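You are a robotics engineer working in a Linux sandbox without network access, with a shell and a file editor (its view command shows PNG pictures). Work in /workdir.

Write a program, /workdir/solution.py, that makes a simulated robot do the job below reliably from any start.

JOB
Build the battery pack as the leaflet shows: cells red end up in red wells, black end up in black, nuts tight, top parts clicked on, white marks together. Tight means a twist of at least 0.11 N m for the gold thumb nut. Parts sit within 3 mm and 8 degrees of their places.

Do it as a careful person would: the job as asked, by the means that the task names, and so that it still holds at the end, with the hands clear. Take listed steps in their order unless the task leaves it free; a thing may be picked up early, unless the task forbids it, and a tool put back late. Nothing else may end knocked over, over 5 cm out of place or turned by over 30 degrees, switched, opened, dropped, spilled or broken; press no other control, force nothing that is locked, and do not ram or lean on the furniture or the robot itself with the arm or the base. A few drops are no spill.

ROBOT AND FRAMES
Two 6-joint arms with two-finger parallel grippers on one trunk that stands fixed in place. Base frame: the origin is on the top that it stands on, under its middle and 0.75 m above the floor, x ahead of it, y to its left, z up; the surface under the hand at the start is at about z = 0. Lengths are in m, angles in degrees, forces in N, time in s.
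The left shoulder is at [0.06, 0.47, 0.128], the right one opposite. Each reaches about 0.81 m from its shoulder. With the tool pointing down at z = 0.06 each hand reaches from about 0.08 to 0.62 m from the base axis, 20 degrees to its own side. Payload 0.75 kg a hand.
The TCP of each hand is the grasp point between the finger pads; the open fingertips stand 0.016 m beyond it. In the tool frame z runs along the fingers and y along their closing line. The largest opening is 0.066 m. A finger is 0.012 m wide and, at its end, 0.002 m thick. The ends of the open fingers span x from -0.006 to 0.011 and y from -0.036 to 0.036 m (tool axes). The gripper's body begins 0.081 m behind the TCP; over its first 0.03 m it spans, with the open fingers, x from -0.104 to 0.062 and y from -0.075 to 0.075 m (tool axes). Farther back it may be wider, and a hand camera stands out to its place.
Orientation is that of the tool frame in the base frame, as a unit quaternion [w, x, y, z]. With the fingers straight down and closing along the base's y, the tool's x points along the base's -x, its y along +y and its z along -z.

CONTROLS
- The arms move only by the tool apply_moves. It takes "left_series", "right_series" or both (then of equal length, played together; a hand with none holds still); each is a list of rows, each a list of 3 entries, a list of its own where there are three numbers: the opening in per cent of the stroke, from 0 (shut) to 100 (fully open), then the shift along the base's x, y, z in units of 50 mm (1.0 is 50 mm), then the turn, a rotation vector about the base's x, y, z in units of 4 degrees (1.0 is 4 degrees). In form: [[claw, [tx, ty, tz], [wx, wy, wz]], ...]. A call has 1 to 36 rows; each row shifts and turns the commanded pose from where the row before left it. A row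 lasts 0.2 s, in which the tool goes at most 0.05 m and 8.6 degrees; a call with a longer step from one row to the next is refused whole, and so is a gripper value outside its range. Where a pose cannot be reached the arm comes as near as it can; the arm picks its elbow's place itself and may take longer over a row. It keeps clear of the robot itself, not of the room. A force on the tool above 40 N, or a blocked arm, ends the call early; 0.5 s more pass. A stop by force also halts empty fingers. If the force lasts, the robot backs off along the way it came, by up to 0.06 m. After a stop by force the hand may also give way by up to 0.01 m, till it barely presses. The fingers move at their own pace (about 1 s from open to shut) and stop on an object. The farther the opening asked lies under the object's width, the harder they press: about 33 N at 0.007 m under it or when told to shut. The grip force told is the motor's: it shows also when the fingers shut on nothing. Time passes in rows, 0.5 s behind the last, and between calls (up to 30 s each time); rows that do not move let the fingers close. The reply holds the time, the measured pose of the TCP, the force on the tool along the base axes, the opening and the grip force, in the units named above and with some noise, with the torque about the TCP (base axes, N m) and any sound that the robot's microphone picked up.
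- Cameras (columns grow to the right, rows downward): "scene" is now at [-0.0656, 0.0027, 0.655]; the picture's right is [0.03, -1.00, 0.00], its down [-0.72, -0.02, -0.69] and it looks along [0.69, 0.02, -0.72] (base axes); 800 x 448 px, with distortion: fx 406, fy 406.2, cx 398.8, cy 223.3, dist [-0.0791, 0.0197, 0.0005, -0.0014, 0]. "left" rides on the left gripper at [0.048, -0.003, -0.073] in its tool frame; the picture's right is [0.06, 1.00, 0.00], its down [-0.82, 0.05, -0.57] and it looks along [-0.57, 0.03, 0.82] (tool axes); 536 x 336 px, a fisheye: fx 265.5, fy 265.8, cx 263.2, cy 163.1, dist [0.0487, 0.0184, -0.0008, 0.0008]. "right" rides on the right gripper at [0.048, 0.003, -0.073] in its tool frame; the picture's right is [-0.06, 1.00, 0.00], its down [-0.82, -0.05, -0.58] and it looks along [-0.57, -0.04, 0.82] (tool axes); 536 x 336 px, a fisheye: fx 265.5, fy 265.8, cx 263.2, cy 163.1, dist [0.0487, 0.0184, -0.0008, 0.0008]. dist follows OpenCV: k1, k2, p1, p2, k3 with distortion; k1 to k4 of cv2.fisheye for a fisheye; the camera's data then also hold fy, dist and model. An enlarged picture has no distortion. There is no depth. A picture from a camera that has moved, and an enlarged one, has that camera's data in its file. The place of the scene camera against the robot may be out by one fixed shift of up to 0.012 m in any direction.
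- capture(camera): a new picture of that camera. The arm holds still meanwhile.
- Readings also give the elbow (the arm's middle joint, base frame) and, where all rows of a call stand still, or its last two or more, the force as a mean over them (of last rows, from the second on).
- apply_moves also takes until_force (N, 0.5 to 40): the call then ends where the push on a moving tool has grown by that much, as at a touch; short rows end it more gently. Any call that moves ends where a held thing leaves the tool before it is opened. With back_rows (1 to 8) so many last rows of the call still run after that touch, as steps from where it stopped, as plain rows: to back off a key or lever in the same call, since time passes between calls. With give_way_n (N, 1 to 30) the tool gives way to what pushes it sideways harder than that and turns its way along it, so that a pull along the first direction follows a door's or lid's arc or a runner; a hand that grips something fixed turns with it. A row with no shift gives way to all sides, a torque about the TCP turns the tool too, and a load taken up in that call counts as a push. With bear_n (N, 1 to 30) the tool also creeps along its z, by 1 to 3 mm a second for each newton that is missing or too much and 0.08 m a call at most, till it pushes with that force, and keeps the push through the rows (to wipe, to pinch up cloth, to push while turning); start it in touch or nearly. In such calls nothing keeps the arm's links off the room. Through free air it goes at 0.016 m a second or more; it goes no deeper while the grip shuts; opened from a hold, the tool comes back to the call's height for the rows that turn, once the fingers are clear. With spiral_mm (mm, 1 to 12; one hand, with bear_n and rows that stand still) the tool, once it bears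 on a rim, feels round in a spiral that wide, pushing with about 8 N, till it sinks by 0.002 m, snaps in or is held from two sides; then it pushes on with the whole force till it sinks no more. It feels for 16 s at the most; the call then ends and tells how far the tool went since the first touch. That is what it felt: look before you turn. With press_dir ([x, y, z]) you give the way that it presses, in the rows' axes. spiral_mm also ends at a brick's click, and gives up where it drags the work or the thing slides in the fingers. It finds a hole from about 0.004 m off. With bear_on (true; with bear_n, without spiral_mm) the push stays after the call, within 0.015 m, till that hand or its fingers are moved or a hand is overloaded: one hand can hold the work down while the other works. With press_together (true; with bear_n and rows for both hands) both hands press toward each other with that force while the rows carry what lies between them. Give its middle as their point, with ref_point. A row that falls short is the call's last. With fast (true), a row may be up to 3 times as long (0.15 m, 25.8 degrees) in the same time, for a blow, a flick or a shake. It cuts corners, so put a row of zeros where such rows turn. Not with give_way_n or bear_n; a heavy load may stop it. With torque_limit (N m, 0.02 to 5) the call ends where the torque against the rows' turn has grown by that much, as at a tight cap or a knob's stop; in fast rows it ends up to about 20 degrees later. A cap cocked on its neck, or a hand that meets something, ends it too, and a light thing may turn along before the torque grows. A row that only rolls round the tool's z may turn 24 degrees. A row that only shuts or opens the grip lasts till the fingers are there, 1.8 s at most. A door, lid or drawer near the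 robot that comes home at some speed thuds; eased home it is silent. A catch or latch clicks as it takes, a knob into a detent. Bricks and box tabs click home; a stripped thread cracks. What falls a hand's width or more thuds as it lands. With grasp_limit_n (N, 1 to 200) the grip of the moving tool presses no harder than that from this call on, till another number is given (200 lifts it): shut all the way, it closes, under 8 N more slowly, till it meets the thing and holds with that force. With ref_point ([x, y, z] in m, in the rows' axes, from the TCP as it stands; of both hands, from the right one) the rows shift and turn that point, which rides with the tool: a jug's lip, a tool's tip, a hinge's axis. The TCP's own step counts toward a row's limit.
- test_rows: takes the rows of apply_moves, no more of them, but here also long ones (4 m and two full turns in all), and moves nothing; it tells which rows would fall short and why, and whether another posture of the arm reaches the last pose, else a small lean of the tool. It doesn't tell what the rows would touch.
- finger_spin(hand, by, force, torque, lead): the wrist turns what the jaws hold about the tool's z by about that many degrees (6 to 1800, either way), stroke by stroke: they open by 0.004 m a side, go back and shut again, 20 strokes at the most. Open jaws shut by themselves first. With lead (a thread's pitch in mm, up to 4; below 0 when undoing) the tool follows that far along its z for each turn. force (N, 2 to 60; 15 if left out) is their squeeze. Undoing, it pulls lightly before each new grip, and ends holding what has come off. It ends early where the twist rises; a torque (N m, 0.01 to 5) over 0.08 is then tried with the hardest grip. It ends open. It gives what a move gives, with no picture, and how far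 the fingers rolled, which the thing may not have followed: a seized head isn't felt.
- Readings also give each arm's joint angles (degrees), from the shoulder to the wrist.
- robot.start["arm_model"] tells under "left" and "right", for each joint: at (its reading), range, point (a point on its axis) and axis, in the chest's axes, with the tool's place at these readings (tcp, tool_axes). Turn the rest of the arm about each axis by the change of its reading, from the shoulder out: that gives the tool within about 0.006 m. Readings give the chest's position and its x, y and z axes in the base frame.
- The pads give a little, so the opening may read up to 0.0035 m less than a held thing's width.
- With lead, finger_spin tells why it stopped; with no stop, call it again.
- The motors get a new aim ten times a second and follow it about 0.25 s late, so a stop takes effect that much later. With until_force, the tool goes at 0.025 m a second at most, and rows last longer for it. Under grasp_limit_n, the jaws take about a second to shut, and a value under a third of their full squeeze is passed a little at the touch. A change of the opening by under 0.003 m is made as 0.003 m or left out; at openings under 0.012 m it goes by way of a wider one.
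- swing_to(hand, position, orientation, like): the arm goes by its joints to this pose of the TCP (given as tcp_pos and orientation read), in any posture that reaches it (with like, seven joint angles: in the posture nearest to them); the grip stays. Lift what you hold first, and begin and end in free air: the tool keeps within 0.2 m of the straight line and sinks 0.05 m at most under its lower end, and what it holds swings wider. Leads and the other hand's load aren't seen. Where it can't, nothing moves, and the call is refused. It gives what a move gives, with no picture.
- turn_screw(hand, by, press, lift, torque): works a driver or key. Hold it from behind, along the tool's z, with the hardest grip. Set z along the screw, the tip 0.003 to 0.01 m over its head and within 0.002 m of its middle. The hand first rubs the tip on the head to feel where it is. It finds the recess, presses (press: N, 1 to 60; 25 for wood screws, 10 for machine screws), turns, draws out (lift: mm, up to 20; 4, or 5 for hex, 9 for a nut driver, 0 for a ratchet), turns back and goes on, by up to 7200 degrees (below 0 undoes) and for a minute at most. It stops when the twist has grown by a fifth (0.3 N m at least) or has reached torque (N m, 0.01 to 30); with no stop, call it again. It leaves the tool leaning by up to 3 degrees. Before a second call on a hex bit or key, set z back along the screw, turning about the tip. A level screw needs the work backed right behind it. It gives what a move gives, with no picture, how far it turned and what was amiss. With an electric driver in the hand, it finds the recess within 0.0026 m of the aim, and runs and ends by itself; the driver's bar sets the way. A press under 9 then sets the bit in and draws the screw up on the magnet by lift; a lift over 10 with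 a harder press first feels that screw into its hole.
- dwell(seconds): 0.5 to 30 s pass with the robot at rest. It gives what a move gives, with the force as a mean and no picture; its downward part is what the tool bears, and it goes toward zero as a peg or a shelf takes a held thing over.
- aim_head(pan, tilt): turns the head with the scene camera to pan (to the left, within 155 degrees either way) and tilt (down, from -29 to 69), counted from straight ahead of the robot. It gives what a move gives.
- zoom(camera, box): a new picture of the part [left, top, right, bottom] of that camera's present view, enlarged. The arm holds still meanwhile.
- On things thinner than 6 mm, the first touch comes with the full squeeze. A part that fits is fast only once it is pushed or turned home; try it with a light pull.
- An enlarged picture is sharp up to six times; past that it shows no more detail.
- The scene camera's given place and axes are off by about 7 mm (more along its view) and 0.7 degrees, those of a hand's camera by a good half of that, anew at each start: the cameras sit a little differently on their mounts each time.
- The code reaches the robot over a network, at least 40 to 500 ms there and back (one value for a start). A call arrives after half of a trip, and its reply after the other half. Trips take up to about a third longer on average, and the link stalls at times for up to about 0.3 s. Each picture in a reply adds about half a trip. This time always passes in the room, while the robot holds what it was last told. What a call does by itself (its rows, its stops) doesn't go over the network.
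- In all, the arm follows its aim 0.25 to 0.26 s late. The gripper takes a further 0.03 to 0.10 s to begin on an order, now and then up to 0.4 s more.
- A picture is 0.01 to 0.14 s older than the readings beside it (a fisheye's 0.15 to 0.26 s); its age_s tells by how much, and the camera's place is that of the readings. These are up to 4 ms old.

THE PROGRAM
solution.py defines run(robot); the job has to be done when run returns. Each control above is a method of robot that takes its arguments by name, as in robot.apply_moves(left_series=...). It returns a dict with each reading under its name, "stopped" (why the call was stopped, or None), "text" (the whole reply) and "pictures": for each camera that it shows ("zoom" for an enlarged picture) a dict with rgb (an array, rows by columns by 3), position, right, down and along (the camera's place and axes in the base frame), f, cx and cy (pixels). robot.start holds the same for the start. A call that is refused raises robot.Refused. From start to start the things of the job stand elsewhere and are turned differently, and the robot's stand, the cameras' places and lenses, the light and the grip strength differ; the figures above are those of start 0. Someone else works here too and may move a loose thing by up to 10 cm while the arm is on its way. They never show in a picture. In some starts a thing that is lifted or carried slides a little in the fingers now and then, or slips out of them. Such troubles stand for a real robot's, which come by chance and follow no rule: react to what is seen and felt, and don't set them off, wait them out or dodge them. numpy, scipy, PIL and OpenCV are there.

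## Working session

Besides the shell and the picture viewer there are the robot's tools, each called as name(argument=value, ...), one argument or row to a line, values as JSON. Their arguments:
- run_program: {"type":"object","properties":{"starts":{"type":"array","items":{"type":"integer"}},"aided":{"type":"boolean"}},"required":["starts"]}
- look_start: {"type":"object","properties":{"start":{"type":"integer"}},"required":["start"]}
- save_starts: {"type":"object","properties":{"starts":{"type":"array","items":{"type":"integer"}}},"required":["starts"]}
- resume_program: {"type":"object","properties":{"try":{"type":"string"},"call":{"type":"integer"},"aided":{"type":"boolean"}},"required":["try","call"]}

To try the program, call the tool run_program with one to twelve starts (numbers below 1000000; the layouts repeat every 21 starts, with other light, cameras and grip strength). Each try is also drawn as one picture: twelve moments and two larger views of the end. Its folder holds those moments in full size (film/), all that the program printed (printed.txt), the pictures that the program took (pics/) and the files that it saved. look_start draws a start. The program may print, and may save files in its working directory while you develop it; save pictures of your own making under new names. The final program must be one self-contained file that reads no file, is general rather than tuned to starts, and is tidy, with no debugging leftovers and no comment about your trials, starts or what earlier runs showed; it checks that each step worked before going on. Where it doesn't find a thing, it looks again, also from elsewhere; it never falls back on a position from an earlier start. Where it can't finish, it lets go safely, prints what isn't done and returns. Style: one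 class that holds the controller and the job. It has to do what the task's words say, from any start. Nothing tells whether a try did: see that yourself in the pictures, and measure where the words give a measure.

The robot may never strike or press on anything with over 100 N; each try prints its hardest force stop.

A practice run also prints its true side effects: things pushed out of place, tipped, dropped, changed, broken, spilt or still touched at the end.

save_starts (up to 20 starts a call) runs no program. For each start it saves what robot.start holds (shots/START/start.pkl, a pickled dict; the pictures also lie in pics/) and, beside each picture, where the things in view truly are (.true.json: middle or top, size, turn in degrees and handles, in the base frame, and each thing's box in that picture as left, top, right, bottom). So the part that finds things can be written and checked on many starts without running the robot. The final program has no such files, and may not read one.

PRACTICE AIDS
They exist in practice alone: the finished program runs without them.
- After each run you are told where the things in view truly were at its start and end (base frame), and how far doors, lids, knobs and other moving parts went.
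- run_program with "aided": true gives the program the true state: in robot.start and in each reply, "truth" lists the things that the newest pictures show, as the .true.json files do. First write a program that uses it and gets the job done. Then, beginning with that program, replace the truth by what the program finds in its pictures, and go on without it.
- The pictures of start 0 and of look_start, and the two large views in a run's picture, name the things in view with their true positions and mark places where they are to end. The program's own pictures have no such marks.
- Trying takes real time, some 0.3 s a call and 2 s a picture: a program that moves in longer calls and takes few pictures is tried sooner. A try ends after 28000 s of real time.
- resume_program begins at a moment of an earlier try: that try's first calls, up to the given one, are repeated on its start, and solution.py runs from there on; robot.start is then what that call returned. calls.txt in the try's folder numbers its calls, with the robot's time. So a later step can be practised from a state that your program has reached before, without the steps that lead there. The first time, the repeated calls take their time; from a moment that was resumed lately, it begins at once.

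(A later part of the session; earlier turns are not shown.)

```bash
cd /workdir; cat mk.sh; wc -l src/*; cat src/25_parts.py
```

```text
#!/bin/bash
# mk.sh [extra dev files...]
cd /workdir; python3 - "$@" <<'P'
import sys,glob
t=''
for f in sorted(glob.glob('src/*.py')):
    s=open(f).read()
    t+=('\n\n' if t and s.startswith('# ---') else '')+s
if len(sys.argv)<2: t=''.join(l for l in t.splitlines(True) if not l.strip().startswith('self.note('))
for f in sys.argv[1:]: t+=open(f).read()
compile(t,'solution.py','exec'); open('solution.py','w').write(t); print(t.count('\n'),'lines')
P
   302 src/10_geometry.py
   171 src/20_arm.py
   130 src/25_parts.py
   284 src/30_vision.py
    93 src/35_search.py
   452 src/40_class.py
   468 src/45_handling.py
   150 src/50_job.py
  2050 total
# ---------------------------------------------------------------- the kit

WELLS = [(x, y, RED if (x > 0) == (y == 0) else BLACK) for x in (16.5, -16.5) for y in (38, 0, -38)]
POSTS = (78, -78)
TRAY_FLOOR, WELL_FLOOR, SPACER_SEAT, LINK_SEAT, COVER_SEAT, STUD_TOP = 5, 12, 56, 71, 93, 107
CELL_LENGTH, COVER_FACE = 65, 6
NUT_OPENING, SWING_STEP = 36, 7.5
FIRM_FEEL, LIGHT_FEEL = (3, 4, 5, 5, 5, 5, 5, 5, 5), (3, 2.5, 2.5, 2.5, 2.5, 2.5, 2.5, 4, 5)
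STUD_AT, SOCKET_AT, FRAME_AT = (12, 40), (-12, 16), (0, -27)

HOLDER = solid(*[tube(colour, x, y, (WELL_FLOOR, 26), 13.45, 9.6) for x, y, colour in WELLS],
               *[tube(WHITE, x, y, (WELL_FLOOR - 0.2, WELL_FLOOR + 0.1), 6) for x, y, _ in WELLS],
               *[tube(BLACK, 0, y, (WELL_FLOOR, SPACER_SEAT), 8.3) for y in POSTS],
               *[tube(BLACK, 0, y, (SPACER_SEAT, COVER_SEAT), 5) for y in POSTS],
               *[tube(STEEL, 0, y, (COVER_SEAT, STUD_TOP), 2.4) for y in POSTS],
               box(YELLOW, 34.3, 75.2, (WELL_FLOOR, 20), 7.6, 9), box(WHITE, 38, 0, (WELL_FLOOR, 12.2), 4.6, 35))
HOLDER_PLATE = solid(box(GREY, 0, 0, (0, WELL_FLOOR), 45, 95))
FITTINGS = [*frame(GREY, 0, 0, (0, 4.4), 140, 420, 3.8),
            *[tube(GREY, x, y, (0, 14), 12.9, 10.5) for x in (25, 85) for y in (-170, -225, -280)],
            *[box(GREY, -75, -250 + y, (0, 11.5), 34.7, 3.7) for y in (-55, 55)],
            *[box(GREY, -80, 250 + y, (0, 11.5), 32.5, 3.7) for y in (-55, 55)],
            box(GREY, 0, 250, (0, 8.4), 5.5, 17)]
TRAY, TRAY_FITTINGS = solid(box(GREY, 0, 0, (-TRAY_FLOOR, 0), 140, 420), *FITTINGS), solid(*FITTINGS)
BENCH = solid(box(MAT, -150, 0, (-TRAY_FLOOR - 30, -TRAY_FLOOR), 340, 700))

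LEAFLET_FOOT = solid(box(STEEL, 0, 0, (0, 2), 96, 210))
LEAFLET_SHEET = solid(hull(WHITE, [(x + dx, y, z + 0.6 * dx) for x, z in ((96, 4), (-54, 265)) for dx in (0, -3)
                                   for y in (-210, 210)]))
LEAFLET_RIBS = solid(hull(ANY, [(x, y, z) for x, z in ((90, 2), (-85, 2), (-25, 200)) for y in (-128, 128)]))

UPRIGHT, INVERTED, ON_SIDE, ON_EDGE = np.eye(3), turn(180 * X), turn(90 * Y), turn(90 * X)
SPINS = np.arange(0, 360, 15)
LEANS = np.arange(-175, 181, 5)


def grasp(T, width, cost=0.0, skew=0):
    """A hand's pose in the frame of a part; the span is what the jaws meet, which is wider where they come askew."""
    span = (width + 10 * abs(np.sin(np.radians(skew)))) / np.cos(np.radians(skew))
    return Record(T=T, width=width, cost=cost, skew=skew, span=span)


def grasps(point, width, azimuths, cost=0.0, leans=LEANS, deeper=0.0, higher=0.0):
    """Grasps with the fingertips' middle at a point of the part, for each azimuth and lean of the tool.

    A leaning tool goes so much deeper and higher, which keeps the fingertips' corners well placed.
    """
    found = []
    for azimuth, lean in itertools.product(azimuths, leans):
        slant = np.sin(np.radians(lean))
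        ahead = deeper * slant * turn(azimuth * Z) @ X + higher * abs(slant) * Z
        found.append(grasp(pose(point + ahead, tool(azimuth, lean)) @ pose(-TIP), width, cost))
    return found


def kind(name, shape, colours, spins, rests, holds, gates, push):
    """A kind of part.

    colours mark it in a picture, spins are the turns that leave it alike and rests its ways to lie;
    gates are the heights over its seat at which it meets something, and push is the force that seats it.
    """
    shape.least, shape.ample, shape.probes = 3, 25, thinned(shape.points, 6)
    return Record(name=name, shape=shape, colours=colours, spins=hinge(2, np.array(spins)), rests=rests,
                  grasps=holds, gates=gates, push=push)


FROM_ABOVE, FROM_BELOW = LEANS[np.abs(LEANS) <= 90], LEANS[np.abs(LEANS) >= 90]
ALONG_X, ALONG_Y = (0, 180), (90, 270)

CELL = kind('cell', solid(tube(STEEL, 0, 0, (-0.1, 0), 7.6), tube(BLACK, 0, 0, (0, 11.3), 9), tube(TEAL, 0, 0, (11.3, 52.7), 9),
                          tube(RED, 0, 0, (52.7, CELL_LENGTH), 9), tube(STEEL, 0, 0, (CELL_LENGTH, 65.2), 4.2)),
            [TEAL], SPINS, [UPRIGHT, INVERTED, ON_SIDE],
            [hold for depth, cost in ((15, 0), (10, 1)) for z, leans in ((65 - depth, FROM_ABOVE), (depth, FROM_BELOW))
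             for hold in grasps(z * Z, 18, [0], cost, leans, 2.5)], [14], 10)
SPACER = kind('spacer frame', solid(*[tube(WHITE, x, y, (0, 10), 12.85, 9.6) for x, y, _ in WELLS],
                                    *[tube(WHITE, 0, y, (0, 10), 10.5, 5.6) for y in POSTS],
                                    box(WHITE, 0, 0, (0, 10), 4, 70),
                                    *[box(WHITE, x, y, (3, 10), 2.6, 8) for x in (-16.5, 16.5) for y in (-19, 19)]),
              [WHITE], (0, 180), [UPRIGHT],
              [hold for y in (0, 38, -38) for hold in grasps(np.array([0, y, 3]), 58.7, ALONG_Y, abs(y) / 20, FROM_ABOVE, 2)] +
              grasps(np.array([0, -78, 3]), 21, range(30, 151, 15), 4, FROM_ABOVE, 2) +
              grasps(np.array([0, -78, 3]), 21, range(210, 331, 15), 4, FROM_ABOVE, 2), [36, 21], 6)
LINK = kind('link', solid(*[tube(ORANGE, x, 0, (0, 10), 12.45) for x in (-16.5, 16.5)],
                          box(ORANGE, 0, 0, (7, 10), 16.5, 9), box(ORANGE, 0, 0, (10, 22), 16, 5.9)),
            [ORANGE], (0, 180), [UPRIGHT, INVERTED, ON_EDGE],
            grasps(np.array([0, 0, 15]), 12, [0], 0, FROM_ABOVE) +
            grasps(np.array([0, 0, 15.5]), 32, [90], 0.5, FROM_ABOVE, 1) +
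            grasps(np.array([0, 0, 5]), 58, [90], 2, LEANS), [7], 8)
COVER = kind('cover', solid(box(BLUE, 0, 0, (1.8, COVER_FACE), 27.8, 91.9),
                            *[tube(BLACK, 0, y, (5.9, 6.05), 3.3) for y in POSTS],
                            tube(YELLOW, *STUD_AT, (6, 15.3), 5.4), box(GREEN, *SOCKET_AT, (6, 14), 5.4, 17.1),
                            *frame(BLACK, *FRAME_AT, (6, 11.3), 12.8, 20.8, 2.4),
                            box(WHITE, 17.1, FRAME_AT[1], (6, 6.2), 2.2, 6)),
             [BLUE], (0,), [UPRIGHT, INVERTED],
             [hold for y, aside in ((0, 0), (30, 2), (-30, 2), (55, 5), (-55, 5)) for z, shallow in ((0, 0), (2.8, 2))
              for hold in grasps(np.array([0, y, z]), 56, ALONG_Y, aside + shallow, FROM_ABOVE, 0, 5)], [14], 5)
NUT = kind('nut', solid(tube(GOLD, 0, 0, (0, 5), 6.3), tube(GOLD, 0, 0, (5, 14), 11),
                        tube(BLACK, 0, 0, (-0.05, 14.05), 2.7)),
           [GOLD], SPINS, [UPRIGHT, turn(45 * Y), INVERTED, ON_SIDE], grasps(np.array([0, 0, 8]), 22, [0], 0, LEANS, 2), [8.5], 3)
CAP = kind('cap', solid(tube(YELLOW, 0, 0, (0, 15.5), 8.8)),
           [GOLD], SPINS, [UPRIGHT, ON_SIDE], grasps(np.array([0, 0, 8]), 17.6, [0], 0, LEANS, 2), [9.5], 28)
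FUSE = kind('fuse', solid(box(GREEN, 0, 0, (9.8, 28), 3.8, 14), box(GREEN, 0, 0, (28, 31), 4.9, 14.8),
                          *[box(WHITE, 0, y, (0, 9.8), 0.4, 4.1) for y in (-8.5, 8.5)]),
            [GREEN], (0, 180), [turn(86 * Y), UPRIGHT],
            [hold for z in (19, 23) for hold in grasps(np.array([0, 0, z]), 28, [0], z / 4 - 4.25, LEANS)] +
            grasps(np.array([0, 0, 18]), 8, [90], 0, FROM_ABOVE), [10], 28)
MODULE = kind('module', solid(box(BLACK, 0, 0, (0, 10.2), 9.9, 18.1), box(RED, 0, 0, (10.2, 12), 12.55, 20.05),
                              *[box(BLACK, -3, y, (12, 12.4), 5.3, 4.1) for y in (-12, 0, 12)],
                              box(WHITE, 9.9, 0, (12, 12.2), 2.1, 7)),
              [RED], (0,), [UPRIGHT, INVERTED],
              grasps(np.array([0, 0, 9.5]), 25, ALONG_Y, 0, LEANS) +
              grasps(np.array([0, 0, 9.5]), 40, ALONG_X, 0.3, LEANS), [5.3], 28)
BASE = kind('holder', HOLDER, [RED], (0,), [UPRIGHT], [], [], 0)
KIT = [(COVER, 1), (CELL, 6), (SPACER, 1), (LINK, 3), (FUSE, 1), (MODULE, 1), (NUT, 2), (CAP, 1)]


def target_place(name, kind, at, R=UPRIGHT, on=None):
    """A place of the pack, in the frame of the holder or of the part that it lies on."""
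    return Record(name=name, kind=kind, T=pose(at, R), on=on)


PLACES = ([target_place('a cell in a red well', CELL, [x, y, WELL_FLOOR]) for x, y, colour in WELLS if colour == RED]
          + [target_place('a cell in a black well', CELL, [x, y, WELL_FLOOR + CELL_LENGTH], INVERTED)
             for x, y, colour in WELLS if colour == BLACK]
          + [target_place('the spacer frame', SPACER, [0, 0, SPACER_SEAT])]
          + [target_place('a link', LINK, [0, y, LINK_SEAT]) for y in (-38, 0, 38)]
          + [target_place('the cover', COVER, [0, 0, COVER_SEAT])]
          + [target_place('a thumb nut', NUT, [0, y, COVER_SEAT + COVER_FACE]) for y in POSTS]
          + [target_place('the balance module', MODULE, [*FRAME_AT, COVER_FACE], on=COVER),
             target_place('the fuse', FUSE, [*SOCKET_AT, COVER_FACE], on=COVER),
             target_place('the dust cap', CAP, [*STUD_AT, COVER_FACE], on=COVER)])
```

```bash
cd /workdir; cat src/45_handling.py
```

```text
    # ------------------------------------------------------------ planning

    def site(self, arm, part, holds, poses, play, lift=35):
        """All ways for an arm to hold a part at each of these poses, by pose, spin and grasp, with their costs.

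        The jaws open by the play there, and the hand has to come from so far above; with no lift, it is in the air.
        """
        spun = np.array(poses)[:, None] @ part.kind.spins
        hands = spun[:, :, None] @ np.array([hold.T for hold in holds])
        cost = posture_cost(arm, hands, 27 if arm.held else 34) + [1 + hold.cost / 2 for hold in holds]
        for T in arm.shunned:
            alike = ramp((hands[..., :3, :3] * T[:3, :3]).sum((-1, -2)), 2.5, 3)
            cost += 3 * alike * (norm(hands[..., :3, 3] - T[:3, 3], axis=-1) < 90)
        return Record(arm=arm, shape=part.shape, holds=holds, poses=spun, play=play, lift=lift, hands=hands,
                      cost=cost, least=cost.min(1), known=set(), obstacles=self.obstacles(without=part))

    def examine(self, site, index):
        """What the arm would touch or hide in one way to hold a part, as a cost."""
        arm, T = site.arm, site.hands[index]
        opening = min(site.holds[index[2]].span + site.play, FULL_OPENING)
        away = shifted(T, site.lift * Z) if site.lift else T @ pose(-40 * Z)
        if (cost := posture_cost(arm, away, 18 if arm.held else 24)) >= BLOCKED:
            return BLOCKED
        bodies = arm_bodies(arm.base, T, opening)
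        if (near := crowding(bodies, site.obstacles)) >= BLOCKED:
            return BLOCKED
        if not arm.held:
            near += crowding(bodies[:5], obstacle_set([body(site.shape, site.poses[index[:2]])]))
        hidden = cast(bodies[2:], self.eye[:3, 3], unit(place(T, [TIP]) - self.eye[:3, 3]))[3][0] >= 0
        return near + 2 * hidden + (cost + crowding(arm_bodies(arm.base, away, opening), site.obstacles)) / 4

    def cheapest(self, steps):
        """The cheapest route along some steps (see cheapest_chain); only what seems cheapest is examined."""
        def charge(site, index, cost):
            site.cost[index] += cost
            site.least[index[0]] = site.cost[index[0]].min(0)
            return cost

        best = Record(cost=BLOCKED / 5, stops=[])
        for count in range(3000 if all(steps) else 0):
            cost, stops = cheapest_chain(steps)
            if cost + count / 50 >= best.cost:
                break
            for site, index in sorted(stops, key=lambda stop: len(stop[0].poses)):
                if index not in site.known and cost < best.cost:
                    site.known.add(index)
                    cost += charge(site, index, self.examine(site, index) - 1)
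            meeting = [arm_bodies(site.arm.base, site.hands[index], 40)[4:] for site, index in stops if not site.lift]
            if cost < best.cost and meeting and crowding(meeting[0], obstacle_set(meeting[1])) > 1:
                charge(*stops[2], 3)
            elif cost < best.cost:
                best = Record(cost=cost, stops=[
                    Record(arm=site.arm, aloft=not site.lift, T=site.poses[index[:2]], spin=index[1],
                           hold=site.holds[index[2]]) for site, index in stops])
        return best

    def resting_poses(self, part, R):
        """Poses in which a part, lying as the rotation tells, could be laid down on free spots of the tray or mat."""
        others = [thing for thing in self.obstacles(without=part).bodies if not among(thing.shape, (TRAY, BENCH))]
        spots = [(x, y, self.floor(place(self.tray.T, [x, y, 0])) - TRAY_FLOOR)
                 for x in (-105, -70, -20, 40) for y in range(-540, 541, 40)]
        turns = [turn(yaw * Z) @ R for yaw in range(0, 360 // len(part.kind.spins) if abs(R[2, 2]) > 0.9 else 360, 15)]
        centre = part.shape.middle
        poses = np.array([self.tray.T @ pose(spot - (R @ centre) * [1, 1, 0] - (part.shape.points @ R[2]).min() * Z, R)
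                          for spot in spots for R in turns])
        ground = place(poses, part.shape.probes) * [1, 1, 0] + (TRAY_FLOOR + 4) * Z
        return list(poses[gaps(ground, others + [body(TRAY_FITTINGS, self.tray.T)], 14).min(1) > 13])

    def makeshifts(self, arm, part):
        """Some grasps, askew or off centre if need be, by which an arm can take a part from where it lies."""
        holds = []
        for hold, skew, aside, along in itertools.product(part.kind.grasps[::2], (0, 12, -12, 24, -24), (0, 5, -5), (0, 5, -5)):
            T = part.T @ hold.T
            T = about(place(T, TIP), skew * Z) @ shifted(T, along * np.cross(T[:3, 1], Z)) @ pose(aside * Y)
            holds.append(grasp(inverse(part.T) @ T, hold.width, hold.cost + (abs(skew) + abs(aside) + abs(along)) / 3, skew))
        site = self.site(arm, part, holds, [part.T], 14)
        order = np.argsort(site.cost + np.random.default_rng(0).uniform(0, 6, site.cost.shape), axis=None)[:1500]
        ways = (index for index in zip(*np.unravel_index(order, site.cost.shape)) if site.cost[index] < BLOCKED)
        return list(itertools.islice((holds[index[2]] for index in ways if self.examine(site, index) < 20), 30))

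    def legs(self, part, arms, first, last, holds=None):
        """For each arm, the pair of sites between which it could carry a part; first and last give their poses and room."""
        legs = []
        for arm in arms:
            usable = holds(arm, part) if holds else part.kind.grasps
            for poses, *room in (first, last):
                if usable and len(poses) == 1:
                    least = self.site(arm, part, usable, poses, *room).least[0]
                    usable = list(itertools.compress(usable, least < BLOCKED))
            if usable:
                legs.append([self.site(arm, part, usable, *end) for end in (first, last)])
        return legs

    def routes(self, part, seat):
        """Ever more roundabout routes to a seat: directly, from hand to hand, or by laying the part down on the way."""
        start, end = ([part.T], 14), ([seat], 7, part.kind.gates[0] + 28)
        yield [self.legs(part, self.arms, start, end)]
        if part.kind is CELL:
            aloft = [pose(point, turn(yaw * Z) @ ON_SIDE) @ pose(-CELL.shape.middle) for yaw in range(0, 360, 30)
                     for point in ([430, -130, 170], [430, 130, 170], [480, 0, 220])], 20, 0
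            by_the_foot = [hold for hold in CELL.grasps if place(seat @ hold.T, TIP)[2] < WELL_FLOOR + CELL_LENGTH / 2]
            for giver in sorted(self.arms, key=lambda arm: norm(arm.base - middle(part))):
                yield [self.legs(part, [giver], start, aloft, lambda *_: by_the_foot),
                       self.legs(part, [self.other(giver)], aloft, end)]
        if poses := self.resting_poses(part, part.kind.rests[0]):
            laid_down = poses, 14
            onward = self.legs(part, self.arms, laid_down, end)
            yield [self.legs(part, self.arms, start, laid_down), onward]
            away = self.legs(part, self.arms, start, laid_down, self.makeshifts)
            yield [away, onward]
            holds = part.kind.grasps[::len(part.kind.grasps) // 100 + 1]
            yield [away, self.legs(part, self.arms, laid_down, laid_down, lambda *_: holds), onward]

    def plan(self, parts, seat):
        """The best route by which one of some parts can get to a seat; roundabout ones are tried only as needed."""
        parts, found = sorted(parts, key=lambda part: norm(middle(part) - seat[:3, 3])), []
        for count, choices in enumerate(itertools.zip_longest(*[self.routes(part, seat) for part in parts], fillvalue=[[]])):
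            for part, steps in zip(parts, choices):
                route = self.cheapest(steps)
                found += [Record(part=part, **vars(route))] if route.stops else []
                if len(found) > 1 and min(one.cost for one in found) < 22 + 8 * count:
                    break
            if found and min(one.cost for one in found) < 22 + 8 * count:
                break
        if not found:
            raise RuntimeError('no way was found to bring a part to its place')
        return min(found, key=lambda one: one.cost)

    def way_for_held(self, arm, choices, lift=35):
        """The best pose for the held part as it truly lies in the fingers, from the first list of poses that has one."""
        hold = grasp(inverse(arm.grip), arm.width)
        for poses in filter(None, choices):
            if stops := self.cheapest([[[self.site(arm, arm.held, [hold], poses, 7, lift)] * 2]]).stops:
                return stops[0]
        raise RuntimeError(f'the {arm.name} hand cannot set the {arm.held.kind.name} down as it holds it')

    # ------------------------------------------------------------ handling

    def forget(self, part):
        self.parts = [one for one in self.parts if one is not part]

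    def close_on(self, arm, part, hold):
        """Shuts the fingers on a part and checks by their opening that it is between them."""
        self.set_jaws(arm, 0)
        if not hold.width - 5 < arm.opening < hold.span + 2.5:
            self.set_jaws(arm, hold.span + 14)
            return False
        squared = arm.opening < (hold.width + hold.span) / 2 - 1
        off_centre = place(inverse(arm.T) @ part.T @ hold.T, TIP)[1]
        part.T = about(place(arm.T, TIP), squared * hold.skew * Z) @ shifted(part.T, -off_centre * arm.T[:3, 1])
        arm.held, arm.width, arm.grip = part, hold.width if squared else hold.span, inverse(arm.T) @ part.T
        return True

    def rise(self, arm, height):
        self.glide(arm, shifted(true_pose(arm, arm.aim), height * Z), 6)
        self.trust(arm)

    def lift_off(self, arm):
        """Takes a hand up from its work; shut fingertips that lie lower than the cover are drawn back from its rim."""
        height = place(arm.T, TIP)[2]
        if height < COVER_SEAT and not (arm.claw or arm.held):
            self.rise(arm, 12)
            self.glide(arm, arm.T @ pose(-60 * Z), 8)
            self.trust(arm)
        elif height < 150:
            self.rise(arm, 35)

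    def pick(self, part, stop):
        arm, hold = stop.arm, stop.hold
        part.T = stop.T
        rise = place(part.T, part.shape.points)[:, 2].max() - place(part.T @ hold.T, TIP)[2] + 14
        self.park(self.other(arm))
        self.travel(arm, shifted(part.T @ hold.T, rise * Z), hold.span + 14)
        for doubt in (3, 1):
            self.look(arm, part, doubt * np.array([1, 1, 0.8]), doubt, 1 + doubt)
            if part.score < 0.28:
                self.forget(part)
                raise RuntimeError(f'the {part.kind.name} is no longer where it was')
            level(part)
            T = part.T @ hold.T
            self.settle(arm, shifted(T, (rise - 8) * Z), place(T, TIP) + rise * Z, [1, 1, 4, 1, 1, 1], 3)
        self.nudge(arm, T, place(T, TIP), [0.4, 0.4, 0.5, 0.5, 0.5, 0.5])
        self.settle(arm, T, place(T, TIP), [1, 1, 1, 1.2, 1.2, 1.2], 3)
        grasped = self.close_on(arm, part, hold)
        self.rise(arm, rise + 12)
        if not grasped:
            raise RuntimeError(f'the fingers missed the {part.kind.name}')

    def look_at_held(self, arm, doubt, *also):
        part = arm.held
        self.look(arm, part, doubt, 2.5 * doubt * min(1, 40 / part.shape.radius), 1.5 + doubt, also=also)
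        if part.score < 0.15:
            raise RuntimeError(f'the {part.kind.name} has slipped')

    def let_go(self, arm, play=8):
        arm.held = None
        self.set_jaws(arm, arm.width + play)

    def hand_over(self, part, give, take):
        giver, taker = give.arm, take.arm
        self.travel(giver, give.T @ inverse(giver.grip))
        self.look_at_held(giver, 1.5)
        hold = grasp(inverse(give.T) @ take.T @ take.hold.T, take.hold.width)
        self.travel(taker, part.T @ hold.T @ pose(-45 * Z), hold.width + 24)
        for back in (22, 0):
            self.look(taker, part, 1, 1, 4)
            giver.grip = inverse(giver.T) @ part.T
            T = part.T @ hold.T @ pose(-back * Z)
            self.glide(taker, T, 6)
            self.settle(taker, T, place(T, TIP), [0.8, 0.8, 0.8, 1.2, 1.2, 1.2], 4)
        if not self.close_on(taker, part, hold):
            raise RuntimeError('the second hand missed the cell')
        self.let_go(giver, 22)
        self.glide(giver, giver.T @ pose(-45 * Z), 8)
        self.park(giver)

    def lay_down(self, arm, *wishes):
        """Lays the held part on the tray: as wished, or else in any way that it can lie, or just as it is held."""
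        part = arm.held
        anyhow = ([shifted(T, short * Z) for T in self.resting_poses(part, R)]
                  for short in (0, 4, 10) for R in part.kind.rests + [part.T[:3, :3]])
        T = self.way_for_held(arm, itertools.chain([wishes], anyhow)).T
        self.travel(arm, shifted(T, 25 * Z) @ inverse(arm.grip))
        self.look(arm, part, 1.5, 3)
        self.glide(arm, shifted(T, 8 * Z) @ inverse(arm.grip), 6)
        self.settle(arm, shifted(T, 6 * Z) @ inverse(arm.grip), T[:3, 3], [3, 3, 2, 1, 1, 2], 2)
        self.glide(arm, shifted(T, -2 * Z) @ inverse(arm.grip), 3)
        self.let_go(arm, 12)
        part.T = T
        self.rise(arm, 30)
        self.look(arm, part, 3, 3, 5)

    def bear(self, arm, point, force, circling=False):
        """Pushes down at a point, harder and harder up to a force or till a click, and eases off again.

        If the hand circles while the push is still light, a part that hangs on a rim or is wedged finds its way in.
        """
        def push(motions, to):
            path = [reading_for(arm, motion @ T) for motion in motions]
            return self.play(arm, path, 2, Record(point=point, forces=np.linspace(reached, to, len(path) + 1)[1:]))

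        T, clicks, reached, straight = true_pose(arm, arm.aim), self.clicks, 0, [pose()] * 4
        ring = [shifted(about(point, np.sin(np.radians(2 * a)) * Z), 1.3 * turn(a * Z) @ X) for a in range(0, 360, 45)]
        steps = [(motions, stage) for stage in np.linspace(0, force, int(np.ceil(force / 10)) + 1)[1:]
                 for motions in [straight] + [ring[:3], ring[3:6], ring[6:]] * (circling and stage < 18)]
        for motions, stage in steps:
            reached = 0 if push(motions, stage) else stage
            self.note('bear', arm)
            T = shifted(T, min(arm.T[2, 3] - T[2, 3] - 1, 0) * Z)
            if self.clicks > clicks:
                break
        push(straight[:2], reached)
        push(straight, 0)

    def insert(self, arm, target):
        """Lowers the held part into its seat past each of its gates, feeling for the way where it is stopped."""
        part, gates, clicks = arm.held, arm.held.kind.gates, self.clicks
        spin = part.kind.spins[self.way_for_held(arm, [[self.seat(target)]], gates[0] + 28).spin]
        foot = part.shape.middle - np.sign(target.T[2, 2]) * (part.shape.high - part.shape.low)[2] / 2 * Z
        long = norm(part.shape.high[:2]) / 60
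        turns = [0.7 / max(long, 1)] * 2 + [3 if len(part.kind.spins) > 2 else min(0.3 / long, 0.8)]

        def seat():
            return self.seat(target) @ spin

        def offset():
            return np.r_[place(part.T, foot) - place(seat(), foot), twist_between(seat(), part.T)[5]]

        def aim(height, lead=np.zeros(3)):
            T = shifted(about(seat()[:3, 3], lead[2] * Z) @ seat(), [*lead[:2], height])
            return T @ inverse(arm.grip), place(T, foot)

        def next_gate(margin):
            """Looks for the first gate that the part, with its higher end, has not passed by a margin."""
            self.look_at_held(arm, 0.6, seat())
            self.note('looked', arm, seat())
            heights = place(part.T, part.shape.points)[:, 2] - place(seat(), part.shape.points)[:, 2]
            ahead = [gate for gate in gates if max(heights.mean(), heights.max() - 1) > gate - margin]
            part.place = None if ahead == gates else target
            return max(ahead, default=0)

        def feel(gate, attempt):
            lead = np.zeros(3)
            for k, depth in enumerate(LIGHT_FEEL if attempt % 2 else FIRM_FEEL):
                self.nudge(arm, *aim(gate - depth, lead), [0.15, 0.15, 1, *turns], 3)
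                self.note('feel', arm, seat())
                if offset()[2] < gate - 2:
                    break
                bearing = 1.1 * k + 2.4 * attempt
                spot = (0.35 + 0.04 * attempt) * np.sqrt(k) * np.array([np.cos(bearing), np.sin(bearing), 0])
                lead = lead + np.clip(spot - offset()[[0, 1, 3]], -1.2, 1.2) * [1, 1, turns[2] < 3]
                lead = spot + np.clip(lead - spot, [-1.8, -1.8, -1], [1.8, 1.8, 1])
            self.trust(arm)

        def click_home():
            """Pushes till the part clicks; returns the gate from which to start again if it stays high."""
            for _ in range(2):
                if self.clicks == clicks:
                    self.glide(arm, aim(offset()[2] - 2)[0], 3)
                    self.bear(arm, aim(0)[1], part.kind.push, circling=True)
                    self.note('pushed', arm, seat())
                if self.clicks == clicks and next_gate(gates[0] - 2.7):
                    return gates[0]
            return 0

        self.travel(arm, aim(gates[0] + 28)[0])
        self.look_at_held(arm, 2, seat())
        gate, tried = gates[0], []
        while gate:
            if tried.count(gate) == 8:
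                raise RuntimeError(f'the {part.kind.name} does not go into its place')
            tried.append(gate)
            self.glide(arm, aim(gate + 9)[0], 6)
            self.settle(arm, *aim(gate + 7), [0.8, 0.8, 2, *turns], 3)
            if next_gate(1.5) > gate:
                gate = gates[0]
                continue
            self.settle(arm, *aim(gate + 3.5), [0.5, 0.5, 1.5, *turns], 3)
            feel(gate, tried.count(gate) - 1)
            gate = next_gate(0.5 if target.on else 1.5)
            if target.on and not gate:
                gate = click_home()
        if part.kind is NUT:
            self.swing(arm, arm.T, middle(part), 0, self.free_arc(arm, arm.T, part, self.obstacles()), 3)
            self.drive(arm, [arm.aim], 0)
        elif not target.on:
            self.glide(arm, aim(-1)[0], 3)
            self.note('down', arm, seat())
            self.bear(arm, aim(0)[1], part.kind.push)
            self.note('pushed', arm, seat())
        clicked = bool(target.on) and self.clicks > clicks
        self.let_go(arm)
        part.T = seat() if clicked else part.T
        self.rise(arm, 35)
        self.confirm(arm, part, clicked)

    def touch(self, arms, part, point, turns, run_up):
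        """Sets shut fingertips down on a point that goes with a part; returns the arm that suited best."""
        arm, T = self.best_pose(arms, [pose(point + 3 * Z, R) @ pose(-TIP + 5 * np.sign(R[2, 0].round(3)) * X)
                                       for R in turns], 0)
        hand = inverse(part.T) @ T
        self.note('touch', arm, T)
        self.park(self.other(arm))
        self.travel(arm, shifted(T, 10 * Z) @ pose(-run_up * Z), 0)
        for height in (6, 1):
            self.look(arm, part, 0.4, 0.4)
            self.glide(arm, shifted(part.T @ hand, height * Z), 6)
            self.settle(arm, shifted(part.T @ hand, height * Z), point, [1, 1, 2, 2, 2, 2], 3)
        self.nudge(arm, shifted(part.T @ hand, -5 * Z), point, [0.4, 0.4, 1, 2, 2, 2], 3)
        return arm

    def press(self, part):
        """Presses a part home with shut fingertips."""
        above = middle(part) + 100 * Z
        top = above - cast([part], above, -Z[None])[0][0] * Z
        turns = [tool(azimuth, lean) for azimuth in range(0, 360, 15) for lean in range(-50, 51, 10)]
        clicks, arm = self.clicks, self.touch(self.arms, part, top, turns, 8)
        self.bear(arm, top, min(2 * part.kind.push, 30))
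        self.rise(arm, 25)
        self.set_jaws(arm, 40)
        self.confirm(arm, part, bool(part.place.on) and self.clicks > clicks)

    # ------------------------------------------------------------ the nuts

    def free_arc(self, arm, T, nut, obstacles):
        """By how many degrees a hand is free to go clockwise round a nut from a pose, with its elbow well bent."""
        last = joint_angles(arm.base, T)
        for degrees in np.arange(0, 166, SWING_STEP):
            hand = about(middle(nut), -degrees * Z) @ T
            q = joint_angles(arm.base, hand)
            if (np.abs(q - last).max() > 20 or q[2] - arm.errors[2] < 46 or posture_cost(arm, hand) > 3.6
                    or crowding(arm_bodies(arm.base, hand, NUT_OPENING), obstacles) > 6):
                return max(degrees - SWING_STEP, 0)
            last = q
        return degrees

    def longest_stroke(self, arm, nut):
        """The first pose and the arc of the longest stroke by which an arm can turn a nut."""
        obstacles, strokes = self.obstacles(arm, nut), []
        for hold in NUT.grasps:
            degrees = 0
            while degrees < 360 and hold.T[2, 2] < -0.55:
                T = nut.T @ hinge(2, -degrees) @ hold.T
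                strokes.append((T, self.free_arc(arm, T, nut, obstacles)))
                degrees += strokes[-1][1] + SWING_STEP
        return max(strokes, key=lambda stroke: stroke[1] - 60 * stroke[0][2, 2] * (stroke[1] > 0))

    def swing(self, arm, T, axis, first, last, force=0, slide=0 * Z, **limits):
        """Takes a hand round an upright axis between two clockwise angles from a pose, bearing down with a force."""
        shares = np.linspace(0, 1, int(np.ceil(abs(last - first) / SWING_STEP)) + 1)[1:]
        path = [reading_for(arm, shifted(about(axis, -(first + share * (last - first)) * Z) @ T, share * slide))
                for share in shares]
        return self.play(arm, path, 2, Record(point=axis, forces=np.full(len(path), force)), **limits)

    def pull_tight(self, arm, axis, arc):
        """Turns a held nut on in small steps till it resists firmly; returns the twist that it reached, in N m."""
        T, moments, twists = arm.T, [], []
        for degrees in np.arange(0, min(arc, 39) + 1, 3):
            stopped = self.swing(arm, T, axis, degrees - 3, degrees, 7)
            moments.append(arm.moment @ arm.T[:3, 2] / arm.T[2, 2])
            twists.append(np.mean(moments[-2:]) - moments[0])
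            self.note('twist', arm, moments)
            if stopped or twists[-1] > 0.21:
                break
        return max(twists)

    def pin_down(self, arm, nut):
        """Sets fingertips on the corner of the holder that is far from a nut, to keep it from turning with the nut."""
        corner = place(self.holder.T, [-38, -1.1 * nut.place.T[1, 3], WELL_FLOOR])
        turns = [tool(heading(corner - arm.base) + turned, lean) for turned in range(-45, 46, 15) for lean in (36, 44)]
        self.touch([arm], self.seated(COVER), corner, turns, 60)

    def tighten(self, nut):
        """Runs a nut down stroke by stroke while the other hand holds the pack, and pulls it tight once it resists.

        Each stroke also draws the nut a little toward where it stood, from which the strokes would make it creep.
        """
        def tie():
            nut.T = shifted(self.seat(nut.place), np.clip(self.miss(nut, nut.place)[1], -0.5, 6) * Z)

        def in_sight():
            tie()
            self.look(arm, nut, [0.05, 0.05, 0.6], 0.05, 4, 1.5)
            self.note('nut', nut, helper)
            return nut.score > 0.25

        tie()
        self.recover()
        arm, helper = self.arms[::int(np.sign(nut.place.T[1, 3]))]
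        pinned = self.longest_stroke(arm, nut)[1] > 40 and self.attempt(self.pin_down, helper, nut)
        if not pinned:
            self.recover()
            self.survey()
            arm, helper = sorted(self.arms, key=lambda one: -self.longest_stroke(one, nut)[1])
        tie()
        T, arc = self.longest_stroke(arm, nut)
        self.note('stroke', arm, T, arc)
        if not arc:
            raise RuntimeError('no hand can turn the nut')
        hand, home, resists, tight = shifted(T, -middle(nut)), middle(nut), False, False
        self.travel(arm, shifted(T, 22 * Z), NUT_OPENING)
        if in_sight():
            self.settle(arm, shifted(hand, middle(nut) + 12 * Z), middle(nut), [1.5, 1.5, 3, 1, 1, 2], 3)
        for _ in range(int(3600 / max(arc, 40))):
            if pinned:
                self.drive(helper, [helper.aim], 1, Record(point=place(helper.T, TIP), forces=[10]))
            if not in_sight():
                break
            axis, seen, low = middle(nut), nut.T, self.miss(nut, nut.place)[1] < 0.8
            self.settle(arm, shifted(hand, axis), axis, [0.7, 0.7, 1, 0.8, 0.8, 3], 4)
            if not self.close_on(arm, nut, grasp(inverse(seen) @ arm.T, NUT.grasps[0].width)):
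                raise RuntimeError('the fingers missed the nut')
            start, slide = true_pose(arm, arm.aim), np.clip(0.3 * (home - axis), -1.5, 1.5) * [1, 1, 0]
            if resists and low:
                tight, resists = self.pull_tight(arm, axis, arc) > 0.16, False
            else:
                resists = bool(self.swing(arm, start, axis, 0, arc, 3, slide, torque_limit=0.1 + 0.1 * resists))
            self.drive(arm, [arm.aim], 0)
            self.let_go(arm, NUT_OPENING - arm.width)
            self.trust(arm)
            nut.T = seen
            if tight:
                break
            self.swing(arm, shifted(hand, axis + 1.5 * Z), axis, -twist_between(start, arm.T)[5], 0)
        self.lift_off(arm)
        self.lift_off(helper)
        self.confirm(arm, nut, tight)
```

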